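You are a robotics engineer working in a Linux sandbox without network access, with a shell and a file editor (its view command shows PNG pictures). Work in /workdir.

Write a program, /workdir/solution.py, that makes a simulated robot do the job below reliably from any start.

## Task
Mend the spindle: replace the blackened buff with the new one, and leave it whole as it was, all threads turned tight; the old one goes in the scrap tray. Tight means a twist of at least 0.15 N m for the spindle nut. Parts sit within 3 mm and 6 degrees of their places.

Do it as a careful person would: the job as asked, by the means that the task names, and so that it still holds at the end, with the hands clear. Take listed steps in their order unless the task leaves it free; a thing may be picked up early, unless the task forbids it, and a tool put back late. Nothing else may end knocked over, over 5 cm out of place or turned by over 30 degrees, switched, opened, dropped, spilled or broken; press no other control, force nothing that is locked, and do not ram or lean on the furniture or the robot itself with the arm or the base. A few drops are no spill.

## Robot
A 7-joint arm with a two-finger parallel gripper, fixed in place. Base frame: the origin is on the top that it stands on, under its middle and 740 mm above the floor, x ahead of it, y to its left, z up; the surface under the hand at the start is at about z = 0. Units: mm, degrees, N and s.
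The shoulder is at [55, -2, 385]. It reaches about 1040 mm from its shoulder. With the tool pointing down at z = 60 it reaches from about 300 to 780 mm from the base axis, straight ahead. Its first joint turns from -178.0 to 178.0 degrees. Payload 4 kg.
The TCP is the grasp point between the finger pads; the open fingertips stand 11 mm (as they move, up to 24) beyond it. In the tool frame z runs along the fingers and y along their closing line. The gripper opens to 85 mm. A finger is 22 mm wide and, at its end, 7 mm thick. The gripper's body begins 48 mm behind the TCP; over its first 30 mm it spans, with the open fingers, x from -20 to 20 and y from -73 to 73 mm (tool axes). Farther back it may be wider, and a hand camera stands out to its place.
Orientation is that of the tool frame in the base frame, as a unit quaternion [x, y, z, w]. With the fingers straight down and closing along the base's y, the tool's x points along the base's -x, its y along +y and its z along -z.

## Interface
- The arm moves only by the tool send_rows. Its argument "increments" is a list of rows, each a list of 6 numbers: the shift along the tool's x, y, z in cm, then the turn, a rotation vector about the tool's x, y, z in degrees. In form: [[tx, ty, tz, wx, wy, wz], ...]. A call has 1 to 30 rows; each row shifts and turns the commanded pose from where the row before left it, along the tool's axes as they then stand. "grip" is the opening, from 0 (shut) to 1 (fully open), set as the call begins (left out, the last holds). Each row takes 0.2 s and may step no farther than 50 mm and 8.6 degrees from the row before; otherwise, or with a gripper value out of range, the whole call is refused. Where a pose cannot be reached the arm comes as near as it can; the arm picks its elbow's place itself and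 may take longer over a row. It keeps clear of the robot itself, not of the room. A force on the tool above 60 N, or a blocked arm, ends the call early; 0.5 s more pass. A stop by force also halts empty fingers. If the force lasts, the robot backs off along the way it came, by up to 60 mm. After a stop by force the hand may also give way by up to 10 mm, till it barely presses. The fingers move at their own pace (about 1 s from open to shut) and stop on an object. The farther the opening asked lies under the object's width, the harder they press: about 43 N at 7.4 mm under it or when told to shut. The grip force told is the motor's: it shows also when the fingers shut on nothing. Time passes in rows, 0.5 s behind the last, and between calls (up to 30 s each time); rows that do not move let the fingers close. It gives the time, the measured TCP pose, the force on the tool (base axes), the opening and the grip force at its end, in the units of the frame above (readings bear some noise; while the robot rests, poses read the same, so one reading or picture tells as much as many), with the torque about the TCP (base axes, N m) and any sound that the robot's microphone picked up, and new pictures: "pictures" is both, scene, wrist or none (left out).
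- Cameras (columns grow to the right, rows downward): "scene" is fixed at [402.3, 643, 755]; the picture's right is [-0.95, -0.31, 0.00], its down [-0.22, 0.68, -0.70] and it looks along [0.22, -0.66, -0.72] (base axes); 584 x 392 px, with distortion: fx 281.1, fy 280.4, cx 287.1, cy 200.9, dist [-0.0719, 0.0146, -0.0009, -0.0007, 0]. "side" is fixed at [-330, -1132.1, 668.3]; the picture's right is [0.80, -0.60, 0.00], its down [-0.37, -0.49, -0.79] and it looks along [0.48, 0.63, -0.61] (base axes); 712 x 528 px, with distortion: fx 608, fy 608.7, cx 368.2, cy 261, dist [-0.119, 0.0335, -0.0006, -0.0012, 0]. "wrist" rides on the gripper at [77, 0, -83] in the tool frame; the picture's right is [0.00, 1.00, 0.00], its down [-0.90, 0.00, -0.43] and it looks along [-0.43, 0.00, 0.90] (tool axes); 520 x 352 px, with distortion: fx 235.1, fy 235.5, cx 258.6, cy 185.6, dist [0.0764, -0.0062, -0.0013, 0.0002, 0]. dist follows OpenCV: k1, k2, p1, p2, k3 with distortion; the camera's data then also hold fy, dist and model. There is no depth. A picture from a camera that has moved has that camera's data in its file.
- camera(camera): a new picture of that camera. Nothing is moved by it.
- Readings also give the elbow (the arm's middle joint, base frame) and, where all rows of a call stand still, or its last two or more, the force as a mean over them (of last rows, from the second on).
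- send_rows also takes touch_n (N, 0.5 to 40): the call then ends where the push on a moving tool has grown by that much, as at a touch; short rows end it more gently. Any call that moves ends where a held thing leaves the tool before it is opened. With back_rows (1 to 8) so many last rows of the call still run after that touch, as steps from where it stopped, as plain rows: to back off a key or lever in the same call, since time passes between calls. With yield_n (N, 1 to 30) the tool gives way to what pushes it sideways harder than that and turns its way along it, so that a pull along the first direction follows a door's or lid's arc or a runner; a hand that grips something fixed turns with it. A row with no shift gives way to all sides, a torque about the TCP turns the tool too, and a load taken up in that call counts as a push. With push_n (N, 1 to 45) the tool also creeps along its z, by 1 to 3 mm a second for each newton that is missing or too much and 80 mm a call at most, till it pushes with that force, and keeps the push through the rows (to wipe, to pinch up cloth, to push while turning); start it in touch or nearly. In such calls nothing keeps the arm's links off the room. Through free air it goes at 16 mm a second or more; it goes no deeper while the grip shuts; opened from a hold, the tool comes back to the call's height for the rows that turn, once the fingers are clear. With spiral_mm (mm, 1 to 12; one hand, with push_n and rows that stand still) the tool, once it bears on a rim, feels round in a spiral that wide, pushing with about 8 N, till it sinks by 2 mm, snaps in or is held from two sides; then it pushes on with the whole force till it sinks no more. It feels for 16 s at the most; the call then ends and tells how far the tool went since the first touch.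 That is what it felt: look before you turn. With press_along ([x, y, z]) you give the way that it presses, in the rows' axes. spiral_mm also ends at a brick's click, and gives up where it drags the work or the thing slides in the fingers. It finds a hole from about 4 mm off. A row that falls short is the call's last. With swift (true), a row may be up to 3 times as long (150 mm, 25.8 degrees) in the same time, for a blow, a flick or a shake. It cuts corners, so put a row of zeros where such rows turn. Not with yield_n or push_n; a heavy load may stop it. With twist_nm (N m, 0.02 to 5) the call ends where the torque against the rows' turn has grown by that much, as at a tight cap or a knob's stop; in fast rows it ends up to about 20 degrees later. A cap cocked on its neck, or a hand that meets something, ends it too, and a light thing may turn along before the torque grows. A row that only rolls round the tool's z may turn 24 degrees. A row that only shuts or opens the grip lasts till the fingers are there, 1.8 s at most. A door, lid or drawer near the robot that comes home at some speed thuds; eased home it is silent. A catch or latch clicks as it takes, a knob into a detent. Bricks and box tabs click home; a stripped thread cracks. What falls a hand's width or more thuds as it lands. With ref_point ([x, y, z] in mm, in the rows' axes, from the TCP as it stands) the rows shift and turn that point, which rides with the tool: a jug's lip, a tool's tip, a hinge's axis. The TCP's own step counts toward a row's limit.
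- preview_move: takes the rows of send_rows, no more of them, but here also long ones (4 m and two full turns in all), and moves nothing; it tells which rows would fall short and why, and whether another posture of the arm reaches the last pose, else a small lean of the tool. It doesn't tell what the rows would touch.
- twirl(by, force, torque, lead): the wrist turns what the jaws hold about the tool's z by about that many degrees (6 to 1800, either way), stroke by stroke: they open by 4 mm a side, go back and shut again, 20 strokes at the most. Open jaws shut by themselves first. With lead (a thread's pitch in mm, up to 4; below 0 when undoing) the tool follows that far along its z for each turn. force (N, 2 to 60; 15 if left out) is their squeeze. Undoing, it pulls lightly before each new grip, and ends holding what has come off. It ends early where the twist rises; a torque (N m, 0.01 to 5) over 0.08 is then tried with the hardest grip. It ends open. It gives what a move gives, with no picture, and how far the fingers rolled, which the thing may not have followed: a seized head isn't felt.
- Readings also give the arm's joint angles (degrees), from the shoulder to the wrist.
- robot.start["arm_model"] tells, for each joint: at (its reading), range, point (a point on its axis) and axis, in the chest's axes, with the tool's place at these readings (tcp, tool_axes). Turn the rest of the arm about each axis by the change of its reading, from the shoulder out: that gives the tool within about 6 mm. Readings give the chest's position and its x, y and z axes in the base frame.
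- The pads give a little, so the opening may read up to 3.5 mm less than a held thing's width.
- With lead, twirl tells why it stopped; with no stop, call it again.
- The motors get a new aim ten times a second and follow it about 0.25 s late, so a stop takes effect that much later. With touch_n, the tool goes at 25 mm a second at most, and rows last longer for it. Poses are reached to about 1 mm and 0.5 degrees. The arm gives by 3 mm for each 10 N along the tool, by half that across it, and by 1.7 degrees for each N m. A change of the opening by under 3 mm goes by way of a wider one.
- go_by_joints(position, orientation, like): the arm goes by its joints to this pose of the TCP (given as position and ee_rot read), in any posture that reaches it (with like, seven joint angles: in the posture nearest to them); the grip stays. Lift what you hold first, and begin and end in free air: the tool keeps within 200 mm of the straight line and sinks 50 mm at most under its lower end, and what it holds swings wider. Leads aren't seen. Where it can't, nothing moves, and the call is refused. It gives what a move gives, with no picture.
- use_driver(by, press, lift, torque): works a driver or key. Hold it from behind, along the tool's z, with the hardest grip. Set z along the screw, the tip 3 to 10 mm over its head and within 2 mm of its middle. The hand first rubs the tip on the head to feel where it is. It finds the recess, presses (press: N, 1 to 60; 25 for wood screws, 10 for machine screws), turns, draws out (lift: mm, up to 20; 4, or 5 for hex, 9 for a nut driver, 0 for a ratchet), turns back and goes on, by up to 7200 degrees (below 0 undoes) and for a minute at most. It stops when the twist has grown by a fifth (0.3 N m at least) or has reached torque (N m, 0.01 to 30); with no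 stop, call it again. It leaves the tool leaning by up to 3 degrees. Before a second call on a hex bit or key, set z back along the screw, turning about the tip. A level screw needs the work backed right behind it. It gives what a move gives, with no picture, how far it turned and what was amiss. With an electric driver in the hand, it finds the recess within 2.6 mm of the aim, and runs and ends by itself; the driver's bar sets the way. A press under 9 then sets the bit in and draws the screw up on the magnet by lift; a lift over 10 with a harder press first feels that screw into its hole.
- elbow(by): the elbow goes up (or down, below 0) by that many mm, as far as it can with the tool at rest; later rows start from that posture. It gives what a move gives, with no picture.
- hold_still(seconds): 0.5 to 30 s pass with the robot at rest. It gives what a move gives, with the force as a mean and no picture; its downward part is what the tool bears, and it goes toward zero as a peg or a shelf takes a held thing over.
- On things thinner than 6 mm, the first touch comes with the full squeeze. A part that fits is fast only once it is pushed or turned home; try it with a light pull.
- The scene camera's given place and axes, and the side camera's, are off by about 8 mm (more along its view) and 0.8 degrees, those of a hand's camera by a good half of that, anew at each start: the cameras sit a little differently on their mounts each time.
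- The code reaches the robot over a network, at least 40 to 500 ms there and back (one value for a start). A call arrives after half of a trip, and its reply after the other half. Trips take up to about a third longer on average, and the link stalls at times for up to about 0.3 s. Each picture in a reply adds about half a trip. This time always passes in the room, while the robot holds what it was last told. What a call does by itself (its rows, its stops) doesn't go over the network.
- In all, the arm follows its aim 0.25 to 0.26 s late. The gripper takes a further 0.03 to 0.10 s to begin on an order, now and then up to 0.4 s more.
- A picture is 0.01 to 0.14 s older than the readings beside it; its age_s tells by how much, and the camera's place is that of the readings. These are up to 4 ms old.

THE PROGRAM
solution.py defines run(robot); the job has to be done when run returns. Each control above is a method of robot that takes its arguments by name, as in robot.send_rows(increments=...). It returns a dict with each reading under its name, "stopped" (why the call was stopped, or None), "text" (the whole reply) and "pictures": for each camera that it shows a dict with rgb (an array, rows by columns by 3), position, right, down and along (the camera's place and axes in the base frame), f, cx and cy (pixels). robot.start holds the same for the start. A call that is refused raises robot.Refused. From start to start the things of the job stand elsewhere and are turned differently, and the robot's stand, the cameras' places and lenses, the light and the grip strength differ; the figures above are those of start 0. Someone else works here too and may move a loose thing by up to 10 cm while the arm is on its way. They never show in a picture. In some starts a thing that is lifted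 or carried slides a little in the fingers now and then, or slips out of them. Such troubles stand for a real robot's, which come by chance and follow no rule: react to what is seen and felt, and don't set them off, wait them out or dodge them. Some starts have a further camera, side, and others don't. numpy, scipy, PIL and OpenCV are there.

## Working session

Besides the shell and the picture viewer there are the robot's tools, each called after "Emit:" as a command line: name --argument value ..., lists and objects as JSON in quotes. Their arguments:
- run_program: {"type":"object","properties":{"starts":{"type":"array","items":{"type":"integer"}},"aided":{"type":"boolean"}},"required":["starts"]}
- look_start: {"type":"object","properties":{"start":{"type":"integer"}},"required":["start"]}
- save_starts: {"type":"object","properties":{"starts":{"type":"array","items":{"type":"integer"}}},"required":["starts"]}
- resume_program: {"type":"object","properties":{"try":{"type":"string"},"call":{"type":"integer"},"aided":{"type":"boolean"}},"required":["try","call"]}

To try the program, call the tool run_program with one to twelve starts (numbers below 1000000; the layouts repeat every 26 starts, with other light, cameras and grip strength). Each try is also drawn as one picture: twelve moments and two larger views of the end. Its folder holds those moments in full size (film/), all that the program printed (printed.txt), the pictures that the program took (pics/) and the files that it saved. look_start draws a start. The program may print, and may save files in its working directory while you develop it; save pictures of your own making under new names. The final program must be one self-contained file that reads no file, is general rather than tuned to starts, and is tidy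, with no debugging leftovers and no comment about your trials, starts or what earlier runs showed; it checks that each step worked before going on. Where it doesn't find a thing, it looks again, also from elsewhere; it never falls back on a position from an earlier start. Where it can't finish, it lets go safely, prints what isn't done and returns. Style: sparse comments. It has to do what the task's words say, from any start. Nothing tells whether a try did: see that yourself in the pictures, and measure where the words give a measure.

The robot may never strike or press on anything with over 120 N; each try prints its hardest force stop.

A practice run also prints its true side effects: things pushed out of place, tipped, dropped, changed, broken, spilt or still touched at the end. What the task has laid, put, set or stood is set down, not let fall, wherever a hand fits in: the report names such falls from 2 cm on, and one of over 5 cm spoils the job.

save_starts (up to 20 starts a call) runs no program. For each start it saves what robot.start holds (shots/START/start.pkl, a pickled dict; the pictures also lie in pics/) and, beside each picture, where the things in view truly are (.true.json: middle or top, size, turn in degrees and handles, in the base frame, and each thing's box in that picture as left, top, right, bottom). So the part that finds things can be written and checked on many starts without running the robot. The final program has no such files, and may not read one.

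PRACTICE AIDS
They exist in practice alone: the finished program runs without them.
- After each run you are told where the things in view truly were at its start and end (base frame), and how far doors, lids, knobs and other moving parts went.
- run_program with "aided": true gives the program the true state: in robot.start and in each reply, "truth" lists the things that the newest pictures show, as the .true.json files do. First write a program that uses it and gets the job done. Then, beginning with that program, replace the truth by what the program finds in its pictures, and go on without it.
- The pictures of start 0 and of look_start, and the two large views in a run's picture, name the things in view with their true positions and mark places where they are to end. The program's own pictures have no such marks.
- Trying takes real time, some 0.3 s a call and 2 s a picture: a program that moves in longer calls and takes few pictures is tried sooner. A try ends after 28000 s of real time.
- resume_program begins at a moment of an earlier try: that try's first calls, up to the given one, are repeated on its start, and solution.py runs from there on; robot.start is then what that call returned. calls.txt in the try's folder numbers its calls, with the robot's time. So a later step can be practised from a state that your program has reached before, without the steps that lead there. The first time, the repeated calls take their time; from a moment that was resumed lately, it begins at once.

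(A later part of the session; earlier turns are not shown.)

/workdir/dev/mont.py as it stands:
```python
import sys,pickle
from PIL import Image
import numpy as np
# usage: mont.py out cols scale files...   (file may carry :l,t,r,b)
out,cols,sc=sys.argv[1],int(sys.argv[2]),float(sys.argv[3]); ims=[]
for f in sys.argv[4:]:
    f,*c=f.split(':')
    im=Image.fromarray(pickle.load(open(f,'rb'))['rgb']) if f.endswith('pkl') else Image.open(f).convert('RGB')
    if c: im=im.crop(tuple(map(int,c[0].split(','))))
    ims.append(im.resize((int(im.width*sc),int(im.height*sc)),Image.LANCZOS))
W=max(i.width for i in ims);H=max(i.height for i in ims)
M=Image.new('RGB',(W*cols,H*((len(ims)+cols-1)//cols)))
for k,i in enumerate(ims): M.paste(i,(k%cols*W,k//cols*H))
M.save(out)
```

```bash
cd /workdir/runs; grep -n "TRUE buff" 011_start0/log.txt; awk '/^11[3-9] |^1[2-3][0-9] /,0' 011_start0/log.txt | cut -c1-190 | tail -42; echo; awk '/^11[0-9] /,0' 011_start4/log.txt | cut -c1-230 | head -16
```

```text
7:      TRUE buff [104.0, -414.0, 15.0] 18
212:      TRUE buff [105.0, -412.0, 73.0] 17
216:      TRUE buff [-1.0, -543.0, 188.0] 1
218:      TRUE buff [-57.0, -469.0, 190.0] 1
222:      TRUE buff [78.0, -672.0, 188.0] 1
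225:      TRUE buff [-70.0, -696.0, 188.0] 1
228:      TRUE buff [-70.0, -394.0, 190.0] 1
231:      TRUE buff [271.0, -294.0, 190.0] 1
234:      TRUE buff [271.0, -294.0, 8.0] 0
      TRUE wheel spacer [130.0, -566.0, 59.0] 0
      TRUE wheel spacer [45.0, -477.0, 7.0] 0
117 274.6 fetch/locate/look/travel/go 9 {'grip': 70} [ 104.2 -411.4  204. ] h-76 t0 F [ 0.6 -0.1  0. ] Mz 0.01 g 70.3 q [-25  19  43 -10]   
      TRUE wheel spacer [130.0, -566.0, 59.0] 0
      TRUE wheel spacer [45.0, -477.0, 7.0] 0
118 276.4 fetch/locate/look/travel/go 5 {'grip': 70} [ 103.9 -411.8  108.4] h-76 t0 F [ 0.1 -0.1 -0.6] Mz 0.02 g 70.3 q [-17  24  28 -14]   
    # find_part (new buff) -> ([ 103.87 -413.1     8.78] [ 0.04 -0.29  0.96])
    # pick (new buff) -> False
119 278.5 fetch/locate/look/travel/go 3 {'grip': 70} [ 104.  -412.   108.5] h-76 t0 F [ 0.  -0.2  0.1] Mz 0.05 g 70.3 q [-17  24  28 -14]   
    # find_part (new buff) -> ([ 103.77 -412.94    8.43] [ 0.05 -0.29  0.96])
120 280.4 fetch/pick/travel/go 1 {'grip': 67} [ 102.5 -411.6   88.9] h-76 t0 F [-0.1 -0.6 -0.7] Mz -0.01 g 67.4 q [-16  26  25 -16]   
121 281.4 fetch/pick/travel/go 1 {'grip': 67} [ 102.3 -411.3   58.1] h-76 t0 F [-0.3 -0.8  0.8] Mz 0.03 g 67.4 q [-13  28  21 -17]   
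122 282.7 fetch/pick/go_exactly/go 3  [ 102.6 -411.5   54.5] h-76 t0 F [ 0.3  0.  -0.2] Mz 0.0 g 67.4 q [-12  28  20 -17]   
123 284.1 fetch/pick/go_exactly/go 3  [ 104.5 -413.9   55.3] h-76 t0 F [ 0.3 -0.3  0.1] Mz 0.01 g 67.4 q [-13  28  21 -17]   
124 285.4 fetch/pick/go_exactly/go 3  [ 103.2 -413.4   55.7] h-76 t0 F [-0.1 -0.1  0.2] Mz 0.0 g 67.4 q [-12  28  20 -18]   
125 287.2 fetch/pick/go 5 {'touch_n': 4} [ 104.4 -412.6   31.9] h-76 t0 F [0.4 0.5 0.4] Mz 0.01 g 67.4 q [-10  28  17 -18]   
126 288.8 fetch/pick/close_on/set_gap 1 {'grip': 42} [ 104.4 -412.6   31.9] h-76 t0 F [-0.1 -0.1  0.1] Mz 0.01 g 52.2 q [-10  28  17 -18]   
127 290.1 fetch/pick/go_z/go 3  [ 104.4 -410.5   89.6] h-76 t0 F [0.5 0.5 0.3] Mz -0.02 g 52.2 q [-16  27  25 -17]   
      TRUE buff [105.0, -412.0, 73.0] 17
    # pick (new buff) -> True
128 292.3 fetch/park/look/travel/go 7  [  -1.1 -536.5  203.5] h270 t17 F [-0.4  0.1  0.3] Mz -0.01 g 52.2 q [-19  20  27 -10]   
      TRUE wheel spacer [130.0, -566.0, 59.0] 0
      TRUE buff [-1.0, -543.0, 188.0] 1
129 294.3 fetch/park/look/travel/go 5  [ -56.1 -462.4  205. ] h263 t17 F [-0.4  0.6  0. ] Mz 0.01 g 52.2 q [-19  21  21 -11]   
      TRUE buff [-57.0, -469.0, 190.0] 1
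      TRUE wheel spacer [45.0, -477.0, 7.0] 0
130 296.9 fetch/park/look/travel/go 8  [  77.  -665.2  203.6] h-84 t17 F [ 0.  -0.6 -0.2] Mz 0.0 g 52.2 q [-21  22  43  -9]   
      TRUE wheel spacer [130.0, -566.0, 59.0] 0
      TRUE buff [78.0, -672.0, 188.0] 1
      TRUE wheel spacer [45.0, -477.0, 7.0] 0
131 299.1 fetch/park/look/travel/go 6  [ -69.  -689.4  203.2] h264 t17 F [-0.5 -0.3  0. ] Mz 0.0 g 52.2 q [-20  20  48  -6]   
      TRUE buff [-70.0, -696.0, 188.0] 1
132 301.9 fetch/park/look/travel/go 9  [ -69.4 -387.2  205.4] h260 t17 F [-0.2  0.5 -0. ] Mz -0.03 g 52.2 q [-18  19  15  -9]   
      TRUE wheel spacer [130.0, -566.0, 59.0] 0
      TRUE buff [-70.0, -394.0, 190.0] 1
      TRUE wheel spacer [45.0, -477.0, 7.0] 0
133 304.9 fetch/park/look/travel/go 10  [ 266.4 -289.4  205. ] h-47 t17 F [ 0.7  0.3 -0.4] Mz -0.01 g 52.2 q [-22  30  10 -21]   
      TRUE buff [271.0, -294.0, 190.0] 1
      TRUE polishing cloth [286.0, 46.0, 17.0] None
134 306.7 withdraw/set_gap 1 {'grip': 52} [ 266.1 -289.7  205. ] h-47 t17 F [-0.1  0.1  0.1] Mz -0.02 g 52.1 q [-22  30  10 -21]  thud 
      TRUE buff [271.0, -294.0, 8.0] 0
135 308.1 withdraw/go_z/go 3  [ 267.1 -289.8  298.8] h-48 t17 F [ 0.2 -0.4 -0.2] Mz 0.02 g 52.1 q [-46   7  32   1]   

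110 246.8 take_off/grip_on_spindle/close_on/set_gap 1 {'grip': 42} [ 103.5 -666.    91.4] h-6 t35 F [0.1 0.6 0.4] Mz -0.01 g 53.1 q [-58  26  63  85]   
111 249.3 take_off/go_z/go 12  [ 102.7 -666.2  168.9] h-6 t35 F [ 0.3 -0.9  0.7] Mz 0.0 g 41.7 q [-60  24  68  81] row 10: the held thing left the tool; the commanded pose is now   
112 250.5 fetch/locate/look/travel/go 3  [ 103.6 -666.   259. ] h-6 t35 F [ 0.3  0.  -0.9] Mz 0.01 g 41.7 q [-61  21  76  79]   
113 253.3 fetch/locate/look/travel/go 11 {'grip': 70} [ 103.1 -665.7  258.7] h-81 t0 F [ 0.4  0.5 -1. ] Mz 0.06 g 70.8 q [-26  22  84  -4]   
114 254.6 fetch/locate/look/travel/go 4 {'grip': 70} [ 102.9 -665.2  203.1] h-81 t0 F [ 0.1 -0.2 -0.5] Mz 0.02 g 70.8 q [-27  25  76  -6]   
    # find_part (blackened buff) -> None
115 256.4 fetch/locate/search/views_round/look/travel/go 5  [ 102.7 -665.4  299. ] h-81 t10 F [0.1 0.3 0.5] Mz 0.01 g 70.8 q [-28  23  70  -6]   
    # find_part (blackened buff) -> None
116 259.8 fetch/locate/search/views_round/look/travel/go 13  [ 103.4 -665.1  297.9] h-1 t10 F [ 0.1 -0.   0.1] Mz 0.01 g 70.8 q [-46  29  89  76]   
    # find_part (blackened buff) -> None
117 265.1 fetch/locate/search/views_round/look/travel/go 22  [ 102.6 -665.1  299.2] h209 t10 F [-0.1  0.4 -0.1] Mz 0.0 g 70.8 q [ -9  18  81 -74]   
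    # find_part (blackened buff) -> None
118 268.3 fetch/locate/search/views_round/look/travel/go 12  [  75.4 -474.9  339.9] h-81 t15 F [ 0.   0.4 -0.4] Mz -0.01 g 70.8 q [-37  16  48  -6]   
    # find_part (blackened buff) -> None
119 271.6 fetch/locate/search/views_round/look/travel/go 13  [  76.3 -473.8  339.9] h-1 t15 F [-0.2  0.3 -0.1] Mz 0.01 g 70.8 q [-62  21  71  71]   
    # find_part (blackened buff) -> None
```

```bash
cd /workdir/runs; f(){ grep -v "TRUE \(green\|wheel spacer\|worn\|spares\|scrap\|spindle leaf\|polish\)" | sed 's/row [0-9]*: the force on the tool.*/TOUCH/; s/row 3: it sank.*sides;/SANK/; s#/go # #; s#go_z#gz#' | cut -c1-170; }; grep -h "unscrew" 011_start13/log.txt | grep "'grip': 19" | f | cut -d' ' -f5- ; echo;  grep -h "unscrew" 011_start24/log.txt | grep "'grip': 19" | f | cut -d' ' -f5-; grep -h "calibrate" 011_*/log.txt; grep -h "TRUE spindle stand" 011_start13/log.txt 011_start24/log.txt;  grep -h "slide_on\|TRUE buff" 011_start13/log.txt | f | grep -v travel | tail -45
```

```text
{'grip': 19} [  -3.4 -506.5  152.8] h30 t-0 F [-4.4 -0.6 -7.3] Mz -0.03 g 26.9 q [-54  52  60  87]   
{'grip': 19} [  -2.4 -505.7  154.1] h30 t-0 F [-1.5  4.4 -3.4] Mz 0.02 g 27.8 q [-54  52  60  87]   
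{'grip': 19} [  -2.5 -505.8  154.5] h30 t-0 F [-2.1  4.3 -5.5] Mz -0.02 g 27.1 q [-53  52  60  87]   
{'grip': 19} [  -2.5 -505.9  154.6] h30 t-0 F [-2.5  4.3 -6.5] Mz -0.04 g 27.7 q [-53  52  60  87]   
{'grip': 19} [  -2.8 -506.   156.5] h30 t0 F [-1.3  2.3 -2.2] Mz -0.02 g 27.8 q [-53  51  60  88]   
{'grip': 19} [  -2.8 -505.9  157.1] h30 t-0 F [-1.8  5.4 -3.4] Mz -0.04 g 27.2 q [-55  52  61  87]   
{'grip': 19} [  -3.  -505.9  157.8] h30 t0 F [-1.   4.2 -5.7] Mz -0.03 g 28.1 q [-56  53  62  86]   
{'grip': 19} [  -2.6 -506.   158.6] h30 t-0 F [-1.9  6.1 -6.8] Mz -0.01 g 26.8 q [-58  54  63  85]   
{'grip': 19} [  -3.  -506.1  159.1] h30 t-0 F [-2.2  4.8 -5.4] Mz -0.01 g 28.0 q [-56  53  62  86]   
{'grip': 19} [  -2.4 -506.1  158.6] h30 t0 F [-2.   3.7 -7.8] Mz -0.02 g 27.5 q [-54  52  61  87]   
{'grip': 19} [  -2.2 -506.2  160.5] h30 t0 F [-1.   6.  -6.7] Mz 0.01 g 27.5 q [-56  52  62  87]   
{'grip': 19} [  -2.4 -506.7  163.3] h30 t-0 F [-2.4  4.   0.4] Mz -0.02 g 27.5 q [-57  54  62  86]   

{'grip': 19} [343.2 516.6 155.1] h176 t0 F [-3.   1.2 -3.8] Mz -0.02 g 26.8 q [-69  65  77  78]   
{'grip': 19} [343.5 516.3 155.4] h176 t0 F [-3.1  1.4 -4.6] Mz 0.04 g 28.1 q [-69  64  77  78]   
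{'grip': 19} [344.  516.6 155.3] h177 t0 F [-2.6  3.3 -6.5] Mz -0.05 g 27.1 q [-69  64  77  78]   
{'grip': 19} [343.6 516.7 155.8] h176 t0 F [-3.1  1.1 -4.3] Mz -0.02 g 27.4 q [-69  64  77  78]   
{'grip': 19} [343.7 516.4 156.9] h176 t0 F [-4.1  1.5 -6. ] Mz 0.0 g 27.9 q [-69  64  77  78]   
{'grip': 19} [343.6 516.4 157.7] h176 t0 F [-2.6  1.8 -5.7] Mz 0.01 g 27.2 q [-69  65  77  78]   
{'grip': 19} [343.9 516.5 158.1] h176 t0 F [-1.7  2.2 -5.1] Mz -0.04 g 28.1 q [-69  65  78  78]   
{'grip': 19} [343.6 516.3 159. ] h177 t0 F [-3.7  2.3 -6.7] Mz 0.01 g 27.3 q [-70  65  78  78]   
{'grip': 19} [343.5 516.4 160.3] h177 t0 F [-3.3  1.2 -3.6] Mz 0.0 g 27.6 q [-70  65  78  78]   
{'grip': 19} [343.7 516.4 161.3] h177 t0 F [-3.7  1.8 -4.7] Mz 0.0 g 27.4 q [-70  64  78  78]   
{'grip': 19} [343.9 516.3 161.7] h176 t0 F [-2.8  2.8 -5.6] Mz 0.0 g 27.3 q [-70  64  78  78]   
{'grip': 19} [344.7 516.1 164.3] h176 t0 F [-1.5  0.7  0.4] Mz 0.0 g 28.1 q [-70  64  78  78]   
    # calibrate () -> ([ 130.11 -566.28    0.  ] 64.19 [ 5.48  2.55  2.62 -0.09  0.19  0.03] 0.98)
    # calibrate () -> ([  -1.35 -507.26    0.  ] 63.42 [-5.91  2.36  1.35  0.14 -0.27  0.21] 0.98)
    # calibrate () -> ([344.38 516.47   0.  ] 45.98 [-0.21 -2.84  3.76 -0.28  0.19 -0.05] 0.95)
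    # calibrate () -> ([ 105.49 -666.22    0.  ] 1.81 [ 1.84 -2.52 -6.83 -0.18  0.36  0.22] 0.97)
      TRUE spindle stand [-2.0, -508.0, 77.0] 0
      TRUE spindle stand [-2.0, -506.0, 78.0] 0
      TRUE spindle stand [344.0, 517.0, 77.0] 0
      TRUE buff [77.0, -277.0, 17.0] 0
      TRUE buff [77.0, -277.0, 75.0] 0
      TRUE buff [76.0, -277.0, 244.0] 0
      TRUE buff [-3.0, -508.0, 242.0] 0
      TRUE buff [-4.0, -507.0, 188.0] 4
133 281.9 put_on/slide_on/go_exactly 3  [  -5.4 -505.8  189.6] h-15 t36 F [-0.1  0.  -0.5] Mz 0.02 g 52.0 q [-88  54  66  56]   
      TRUE buff [-4.0, -507.0, 172.0] 4
134 283.1 put_on/slide_on/go_exactly 3  [  -3.9 -507.4  189.9] h-15 t35 F [ 0.1 -0.4 -0.6] Mz 0.03 g 52.0 q [-88  54  66  55]   
      TRUE buff [-2.0, -508.0, 172.0] 3
135 284.3 put_on/slide_on/go_exactly 3  [  -2.6 -506.7  189.4] h-15 t35 F [-0.1 -0.1 -0.1] Mz 0.02 g 52.0 q [-88  54  66  55]   
136 285.8 put_on/slide_on/gz 26 {'touch_n': 5} [  -2.6 -506.9  178.7] h-15 t35 F [-1.2  0.4  0.5] Mz -0.02 g 52.0 q [-87  55  65  55] TOUCH
      TRUE buff [-1.0, -507.0, 161.0] 3
137 294.3 put_on/slide_on/feel_for_hole 3 {'push_n': 8, 'spiral_mm': 4} [  -2.7 -505.5   98.9] h-15 t35 F [-0.7  0.3  0.6] Mz 0.0 g 52.0 q [-81  59  59  59]   
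      TRUE buff [-1.0, -506.0, 81.0] 3
138 295.9 put_on/slide_on/gz 3 {'touch_n': 5} [  -2.8 -505.2   91.9] h-15 t35 F [-0.1 -0.3  0.9] Mz 0.01 g 52.0 q [-80  59  59  59] TOUCH
      TRUE buff [-2.0, -506.0, 75.0] 3
      TRUE buff [-1.0, -506.0, 74.0] 0
153 319.2 put_on/slide_on/go_exactly 3  [  -4.6 -505.4  194. ] h270 t-0 F [ 0.  -0.  -0.4] Mz 0.01 g 23.3 q [-54  46  63 -29]   
154 320.5 put_on/slide_on/go_exactly 3  [  -1.  -507.3  191.8] h270 t-0 F [-0.4 -0.1 -0.4] Mz -0.02 g 23.3 q [-54  47  63 -30]   
155 323.5 put_on/slide_on/gz 22 {'touch_n': 5} [  -0.3 -508.   152.9] h270 t-1 F [-1.9  2.8  0.3] Mz -0.04 g 23.3 q [-52  49  60 -32] TOUCH
156 329.1 put_on/slide_on/feel_for_hole 3 {'push_n': 8, 'spiral_mm': 2} [  -2.  -507.1  110.2] h270 t-0 F [-1.   1.   2.9] Mz -0.01 g 23.3 q [-48  51  54 -32] SANK the c 
157 330.2 put_on/slide_on/gz 1 {'touch_n': 5} [  -1.8 -507.   110.2] h270 t-0 F [-0.9  1.2  1.6] Mz 0.02 g 23.3 q [-48  51  54 -32] TOUCH
172 350.2 put_on/slide_on/go_exactly 3  [  -2.4 -504.6  190.3] h270 t0 F [-0.3  0.1 -0.2] Mz 0.01 g 51.9 q [-52  45  61 -29]   
173 351.4 put_on/slide_on/go_exactly 3  [  -2.4 -508.1  187.1] h-90 t0 F [-0.1  0.1 -0.2] Mz 0.01 g 51.9 q [-52  46  61 -29]   
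174 352.6 put_on/slide_on/go_exactly 3  [  -1.2 -506.5  187. ] h270 t0 F [ 0.  -0.1 -0.2] Mz -0.01 g 51.9 q [-52  46  61 -29]   
175 354.3 put_on/slide_on/gz 18 {'touch_n': 5} [  -0.1 -506.1  176.8] h270 t0 F [-0.5  0.4  0.6] Mz -0.01 g 51.9 q [-51  46  60 -30] TOUCH
176 358.1 put_on/slide_on/feel_for_hole 3 {'push_n': 8, 'spiral_mm': 4} [  -1.2 -505.6  147. ] h270 t0 F [-0.7  1.1  2.8] Mz 0.01 g 51.9 q [-48  48  56 -31] SANK the c  
177 359.1 put_on/slide_on/gz 8 {'touch_n': 5} [  -0.6 -506.1  148.1] h270 t0 F [0.2 1.3 0.7] Mz 0.02 g 51.9 q [-48  48  56 -31] TOUCH
178 365.6 put_on/slide_on/feel_for_hole 3 {'push_n': 8, 'spiral_mm': 2} [  -1.2 -505.2  120. ] h270 t0 F [-1.1  1.6  5.1] Mz -0.01 g 51.9 q [-45  49  52 -32] SANK the c  
179 366.9 put_on/slide_on/gz 2 {'touch_n': 5} [  -1.2 -505.2  120. ] h270 t0 F [-0.1  0.8  0.8] Mz 0.0 g 51.9 q [-45  49  52 -32] TOUCH
194 387.5 put_on/slide_on/go_exactly 3  [   0.9 -506.3  194.7] h270 t-0 F [ 0.2 -0.3 -0.8] Mz 0.01 g 22.6 q [-50  43  61 -27]   
195 388.7 put_on/slide_on/go_exactly 3  [  -1.3 -507.7  192. ] h270 t-0 F [-0.4 -0.1 -0.4] Mz -0.04 g 22.6 q [-50  43  61 -27]   
196 389.9 put_on/slide_on/go_exactly 3  [  -1.7 -507.3  193.5] h270 t-0 F [-0.1  0.2 -0.3] Mz 0.02 g 22.6 q [-50  43  61 -27]   
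197 393.6 put_on/slide_on/gz 14 {'touch_n': 5} [  -2.6 -506.4  143.3] h-90 t-0 F [-0.3  0.9 -0.3] Mz 0.0 g 22.6 q [-47  47  55 -29] TOUCH
211 411.8 put_on/slide_on/go_exactly 3  [  -0.6 -509.4  190.2] h-90 t0 F [ 0.2 -0.4 -0.9] Mz 0.01 g 27.9 q [-50  43  60 -26]   
212 413.0 put_on/slide_on/go_exactly 3  [  -2.2 -508.7  189.4] h270 t-0 F [ 0.  -0.1 -0.4] Mz -0.03 g 27.9 q [-49  43  60 -27]   
213 414.2 put_on/slide_on/go_exactly 3  [  -1.8 -507.8  190.5] h270 t0 F [-0.1  0.  -0.5] Mz -0.01 g 27.9 q [-49  43  60 -27]   
214 416.8 put_on/slide_on/gz 9 {'touch_n': 5} [  -1.6 -507.3  160.5] h-90 t0 F [0.1 1.  1. ] Mz 0.04 g 27.9 q [-47  45  56 -28] TOUCH
```

```bash
cd /workdir/runs; f(){ sed 's/row [0-9]*: the force on the tool.*/TOUCH/; s/row 3: it sank.*sides;/SANK/; s#/go # #; s#go_z#gz#' | cut -c1-150; }; grep -h "slide_on" 011_start24/log.txt | f | grep -v "travel\|exactly"; grep -h "find_part\|# pick" 011_start24/log.txt | tail -14; grep -c . 011_start24/log.txt; grep -h "scrap" 011_start24/log.txt | f
```

```text
128 271.0 put_on/slide_on/gz 26 {'touch_n': 5} [345.9 515.1 147.4] h131 t35 F [ 0.1  0.6 -0.1] Mz 0.03 g 53.2 q [ -2 136 -51 -62] TOUCH
129 291.6 put_on/slide_on/feel_for_hole 3 {'push_n': 8, 'spiral_mm': 2} [345.8 515.4  90.3] h131 t35 F [-2.4 -0.9  6.5] Mz 0.06 g 53.2 q [ -1 131 -47 
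130 292.6 put_on/slide_on/gz 1 {'touch_n': 5} [346.  514.9  90.4] h131 t35 F [-3.  -0.9  1.7] Mz -0.03 g 53.2 q [ -1 131 -48 -55] TOUCH
148 322.1 put_on/slide_on/gz 22 {'touch_n': 5} [343.5 516.9 108.8] h56 t-0 F [-0.5 -0.2  0.5] Mz 0.0 g 23.7 q [  42  137  -60 -157] TOUCH
166 349.4 put_on/slide_on/gz 19 {'touch_n': 5} [344.6 517.3 147.6] h56 t0 F [-0.5  0.3  1.5] Mz -0.01 g 53.8 q [  45  138  -64 -158] TOUCH
167 368.2 put_on/slide_on/feel_for_hole 3 {'push_n': 8, 'spiral_mm': 2} [344.8 517.5 119.8] h55 t0 F [1.3 1.3 7. ] Mz 0.02 g 53.8 q [  46  134  -62 -1
168 369.6 put_on/slide_on/gz 2 {'touch_n': 5} [344.8 517.1 119.9] h56 t0 F [-0.7  1.1  1.1] Mz -0.01 g 53.8 q [  46  134  -62 -155] TOUCH
186 396.8 put_on/slide_on/gz 14 {'touch_n': 5} [344.3 516.9 143.9] h56 t-0 F [ 0.1 -0.1  1.2] Mz 0.02 g 23.5 q [  48  135  -65 -156] TOUCH
203 420.8 put_on/slide_on/gz 9 {'touch_n': 5} [345.1 517.9 159.5] h56 t0 F [-0.2  1.3 -0.2] Mz -0.01 g 28.3 q [  51  134  -67 -155] TOUCH
    # find_part (new buff) -> ([407.3  411.77  -0.  ] [ 0. -0.  1.])
    # find_part (new buff) -> ([407.18 411.37   0.  ] [-0.  0.  1.])
    # find_part (new buff) -> ([407.37 411.84   0.  ] [-0.  0.  1.])
    # find_part (new buff) -> ([407.39 411.72   0.  ] [-0.  0.  1.])
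    # find_part (new buff) -> ([406.9  412.38   0.02] [0. 0. 1.])
    # pick (new buff) -> True
    # find_part (spacer) -> ([260.85 427.81  -0.  ] [-0.  0.  1.])
    # pick (spacer) -> True
    # find_part (cotton wheel) -> ([444.5  325.17   0.  ] [0. 0. 1.])
    # pick (cotton wheel) -> True
    # find_part (flange) -> ([493.61 388.25   0.01] [0. 0. 1.])
    # pick (flange) -> True
    # find_part (nut) -> ([440.59 601.19   0.  ] [0. 0. 1.])
    # pick (nut) -> True
419
      TRUE scrap tray [575.0, 569.0, 15.0] 0
106 236.4 scrap/look/travel 2  [345.2 514.4 259.3] h131 t35 F [ 0.4  0.1 -0.1] Mz 0.03 g 53.1 q [-86  48  65  48]   
107 238.4 scrap/look/travel 7  [467.2 462.6 259.7] h80 t35 F [ 0.1 -0.3  0.2] Mz -0.01 g 53.1 q [-66  56  32  -4]   
108 239.6 scrap/look/travel 3  [466.6 463.2 229.4] h80 t35 F [ 0.6 -0.1 -0.7] Mz 0.02 g 53.1 q [-62  61  28  -7]   
109 241.3 scrap/set_down/travel 5  [573.3 567.2  89.6] h80 t35 F [ 0.1 -0.2  0.8] Mz -0.03 g 53.1 q [-60  61  34  11]   
110 242.3 scrap/set_down/travel 2  [574.4 566.8  45.1] h80 t35 F [0.4 0.1 0.3] Mz 0.0 g 53.1 q [-58  62  31  12]   
111 244.8 scrap/set_down 9 {'touch_n': 3} [573.7 566.1  28.6] h80 t35 F [-0.6 -0.2  0.2] Mz -0.03 g 52.8 q [-58  62  30  12] TOUCH
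112 245.8 scrap/set_down/let_go/set_gap 1 {'grip': 61} [573.7 566.2  28.5] h80 t35 F [ 0.3 -0.   0.1] Mz -0.01 g 60.8 q [-58  62  30  12]   
113 246.8 scrap/set_down/gz 2  [574.5 566.5  89.9] h80 t35 F [-0.2 -0.3 -0.5] Mz -0.01 g 60.8 q [-59  59  34  12]   
```

```bash
cd /workdir/runs; grep "^[0-9]" 011_start24/log.txt | sed -E 's/^([0-9]+) [0-9.]+ ([a-z_]+)[^ ]* [0-9]+ .*(\[[^]]*\]) (h[^ ]+ t[^ ]+) F.*q (\[[^]]*\]).*/\1 \2 \3 \4 \5/' | sed -n '4,7p;24,28p;49,54p;96,101p;105,128p;132,136p'; grep -h "left the tool" -r 011_start4/log.txt | cut -c100-; python3 /workdir/dev/mont.py /tmp/a.png 3 1 011_start13/w1{29,30,31,32}.pkl 2>&1 | tail -1; ls 011_start13/*.pkl | tr '\n' ' '
```

```text
4 survey [344.3 517.1 204.8] h156 t-0 [-12  11  62  88]
5 survey [344.3 517.2 204.9] h71 t-0 [ 8 -7 62 15]
6 survey [344.5 517.3 204.5] h-14 t-0 [ 29 -24  64 -59]
7 take_off [344.3 516.  205.1] h56 t-0 [ 12 -10  62   2]
24 take_off [344.3 516.7 153.8] h56 t-0 [ 10 -10  56   2]
25 take_off [344.8 515.7 153.8] h56 t-0 [ 10 -10  55   2]
26 take_off [345.  516.9 154.3] h-16 t-0 [ 59 -54  71 -43]
27 take_off [343.2 516.6 155.1] h176 t0 [-69  65  77  78]
28 take_off [344.  516.9 153.6] h-16 t-0 [ 58 -54  71 -43]
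49 take_off [344.7 516.1 164.3] h176 t0 [-70  64  78  78]
50 take_off [344.5 516.1 169. ] h176 t0 [-70  64  78  78]
51 take_off [344.2 516.1 206.4] h176 t0 [-71  61  82  80]
52 park [440.4 599.6 206.1] h54 t0 [-50  47  92 -13]
53 park [439.  600.3  89.9] h54 t-0 [-50  51  80 -17]
54 park [439.2 601.4  43.5] h54 t-0 [-49  51  76 -16]
96 park [260.1 429.   91.3] h104 t-0 [-54  63  54 -12]
97 take_off [261.2 428.8 260.9] h104 t-0 [-68  48  72  -1]
98 take_off [346.7 515.5 260.3] h132 t35 [-86  47  66  49]
99 take_off [346.2 515.2 204.6] h131 t35 [-82  50  60  50]
100 take_off [345.7 514.8 112. ] h131 t35 [-78  56  54  52]
101 take_off [346.1 514.6 112.8] h131 t35 [-78  56  54  52]
105 take_off [344.9 514.1 204.3] h131 t35 [-82  51  60  49]
106 scrap [345.2 514.4 259.3] h131 t35 [-86  48  65  48]
107 scrap [467.2 462.6 259.7] h80 t35 [-66  56  32  -4]
108 scrap [466.6 463.2 229.4] h80 t35 [-62  61  28  -7]
109 scrap [573.3 567.2  89.6] h80 t35 [-60  61  34  11]
110 scrap [574.4 566.8  45.1] h80 t35 [-58  62  31  12]
111 scrap [573.7 566.1  28.6] h80 t35 [-58  62  30  12]
112 scrap [573.7 566.2  28.5] h80 t35 [-58  62  30  12]
113 scrap [574.5 566.5  89.9] h80 t35 [-59  59  34  12]
114 fetch [407.7 413.4 110.7] h45 t-0 [-35  38  51 -33]
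115 fetch [406.7 411.2  90.8] h90 t35 [-25  81 -10 -21]
116 fetch [405.3 412.3  54.1] h90 t35 [-18  70 -16 -10]
117 fetch [405.4 411.5  50.1] h90 t35 [-17  68 -17  -9]
118 fetch [407.2 410.2  49.3] h90 t35 [-18  70 -16 -10]
119 fetch [407.9 410.5  24.5] h91 t34 [-14  66 -19  -5]
120 fetch [407.7 410.4  24.6] h91 t35 [-14  66 -19  -5]
121 fetch [407.6 409.9  90. ] h90 t34 [-26  83  -9 -22]
122 put_on [407.4 410.9 259.8] h91 t35 [  3 121 -36 -75]
123 put_on [344.8 516.  258.1] h132 t34 [  1 140 -62 -71]
124 put_on [345.5 515.2 203.9] h131 t34 [ -2 139 -56 -67]
125 put_on [344.7 515.7 188. ] h131 t34 [ -2 138 -54 -66]
126 put_on [346.4 515.  187.9] h131 t35 [ -2 138 -54 -65]
127 put_on [346.5 514.8 188.5] h131 t35 [ -2 138 -55 -65]
128 put_on [345.9 515.1 147.4] h131 t35 [ -2 136 -51 -62]
132 put_on [346.4 513.7 204.4] h131 t34 [  3 135 -58 -64]
133 fetch [346.4 515.1 260.4] h131 t34 [  4 138 -63 -70]
134 fetch [262.  428.2 260.5] h89 t-0 [  33  160  -58 -138]
135 fetch [263.1 426.4 109.6] h89 t-0 [  27  149  -38 -129]
136 fetch [263.4 426.1  89.2] h104 t-0 [  20  153  -34 -118]
60  24  68  81] row 10: the held thing left the tool; the commanded pose is now   
FileNotFoundError: [Errno 2] No such file or directory: '011_start13/w129.pkl'
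011_start13/w001.pkl 011_start13/w002.pkl 011_start13/w004.pkl 011_start13/w005.pkl 011_start13/w006.pkl 011_start13/w012.pkl 011_start13/w054.pkl 011_start13/w068.pkl 011_start13/w082.pkl 011_start13/w096.pkl 011_start13/w113.pkl 011_start13/w121.pkl 011_start13/w143.pkl 011_start13/w161.pkl 011_start13/w183.pkl 011_start13/w201.pkl 
```

```bash
cd /workdir; ls; ls runs | tail -20; cat dev/build.sh; wc -l dev/src/*.py dev/wrap.py; cat dev/src/3_arm.py
```

```text
dev
m_scene0.png
m_scene1.png
m_scene2.png
m_side0.png
m_side1.png
m_side2.png
m_wrist0.png
m_wrist1.png
m_wrist2.png
pics
runs
shots
solution.py
start0
summ.py
summ2.py
z.png
006_start0
007_start0
008_start0
009_start0
010_start0
010_start1
010_start11
010_start13
010_start14
010_start18
010_start20
010_start21
010_start24
010_start25
010_start5
010_start8
011_start0
011_start13
011_start24
011_start4
#!/bin/bash
cd /workdir/dev; cat src/*.py > /workdir/solution.py
[ "$1" = final ] || cat wrap.py >> /workdir/solution.py
python3 -c "exec(open('/workdir/solution.py').read())" && wc -l /workdir/solution.py
  199 dev/src/1_vision.py
  164 dev/src/2_find.py
  103 dev/src/3_arm.py
  462 dev/src/4_job.py
   64 dev/wrap.py
  992 total


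class Failed(Exception):
    """The job cannot go on."""


class Slipped(Exception):
    """What the fingers held has left them."""


def wrap(angle):
    return (angle + 180) % 360 - 180


def angles(axes):
    heading = bearing(axes[:, 1]) + 90
    return heading, np.degrees(np.arctan2(axes[2, 0], axes[:, 0] @ towards(heading)))


class Arm:
    """Moves by rows, keeping track of the commanded pose."""

    STILL = [0.0] * 6

    def __init__(self, robot):
        self.robot = robot
        self.held = None
        self.heard = ""
        self.note(robot.start)
        self.aim, self.aim_axes = self.p, self.axes
        model = robot.start["arm_model"]
        shoulder, elbow, wrist = (np.array(model["point"][i]) for i in (1, 3, 5))
        self.shoulder = np.array(robot.start["chest position"]) + shoulder @ np.array(robot.start["chest axes"])
        self.span = np.linalg.norm(elbow - shoulder) + np.linalg.norm(wrist - elbow)
        self.hand = np.linalg.norm(model["tcp"] - wrist)

    def note(self, reply):
        self.reply = reply
        self.p = np.array(reply["position"], float)
        self.axes = Rotation.from_quat(reply["ee_rot"]).as_matrix()
        self.gap = reply["finger_gap"]
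        self.force = np.array(reply.get("mean force", reply["force"]), float)
        self.twist = reply["ft_torque"][2]
        self.stopped = reply.get("stopped")
        self.heard += str(reply.get("heard", ""))

    def reaches(self, p, axes):
        return 0.36 * self.span < np.linalg.norm(p - self.hand * axes[:, 2] - self.shoulder) < self.span - 18

    def send(self, rows, gap=None, pictures="none", **options):
        if gap is not None:
            options["grip"] = float(np.clip(gap / 85, 0, 1))
        while rows:
            part, rows = rows[:30], rows[30:]
            self.note(self.robot.send_rows(increments=[[float(v) for v in row] for row in part],
                                           pictures="none" if rows else pictures, **options))
            if self.stopped:
                self.aim, self.aim_axes = self.p, self.axes
                break
        if self.held and self.gap < self.held.width - 5:
            raise Slipped(self.held.name)

    def poses(self, start, end, step=45):
        """The poses between two (place, heading, tilt); the wrist turns the way that does not wind it up."""
        (p0, h0, t0), (p1, h1, t1) = start, end
        h1 = h0 + wrap(bearing(p1) - bearing(p0)) + wrap(h1 - bearing(p1)) - wrap(h0 - bearing(p0))
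        count = int(max(np.linalg.norm(p1 - p0) / step, np.hypot(h1 - h0, t1 - t0) / 7.8)) + 1
        return [(p0 + s * (p1 - p0), orientation(h0 + s * (h1 - h0), t0 + s * (t1 - t0)))
                for s in np.arange(1, count + 1) / count]

    def go(self, p, heading=None, tilt=0.0, step=45, still=0, **options):
        now = angles(self.aim_axes)
        rows = []
        for place, axes in self.poses((self.aim, *now), (p, *(now if heading is None else (heading, tilt))), step):
            rows.append([*((place - self.aim) @ self.aim_axes / 10),
                         *Rotation.from_matrix(self.aim_axes.T @ axes).as_rotvec(degrees=True)])
            self.aim, self.aim_axes = place, axes
        self.send(rows + [self.STILL] * still, **options)

    def go_z(self, z, **options):
        self.go(flat(self.aim, z), **options)

    def go_exactly(self, p, heading, tilt=0.0, **options):
        for _ in range(3):
            self.go(p, heading, tilt, step=20, still=2, **options)
            self.aim, self.aim_axes = self.p, self.axes
            if np.linalg.norm((self.p - p)[:2]) < 0.5 and abs(self.p[2] - p[2]) < 1:
                break

    def set_gap(self, gap):
        self.send([self.STILL], gap)

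    def roll(self, turn, lift=0.0, gap=None, **options):
        """Sets the grip, shifts up by lift, then turns clockwise as seen from above."""
        count = int(np.ceil(abs(turn) / 24))
        rows = [self.STILL] * (gap is not None) + [[0, 0, -lift / 10, 0, 0, 0]] * (lift != 0)
        self.aim = self.aim - lift * self.aim_axes[:, 2]
        self.aim_axes = self.aim_axes @ Rotation.from_rotvec([0, 0, turn], degrees=True).as_matrix()
        self.send(rows + [[0, 0, 0, 0, 0, turn / count]] * count, gap, **options)

    def feel_for_hole(self, width):
        self.send([self.STILL] * 3, push_n=8, spiral_mm=width, press_along=[float(v) for v in -UP @ self.axes])
        self.aim, self.aim_axes = self.p, self.axes
```

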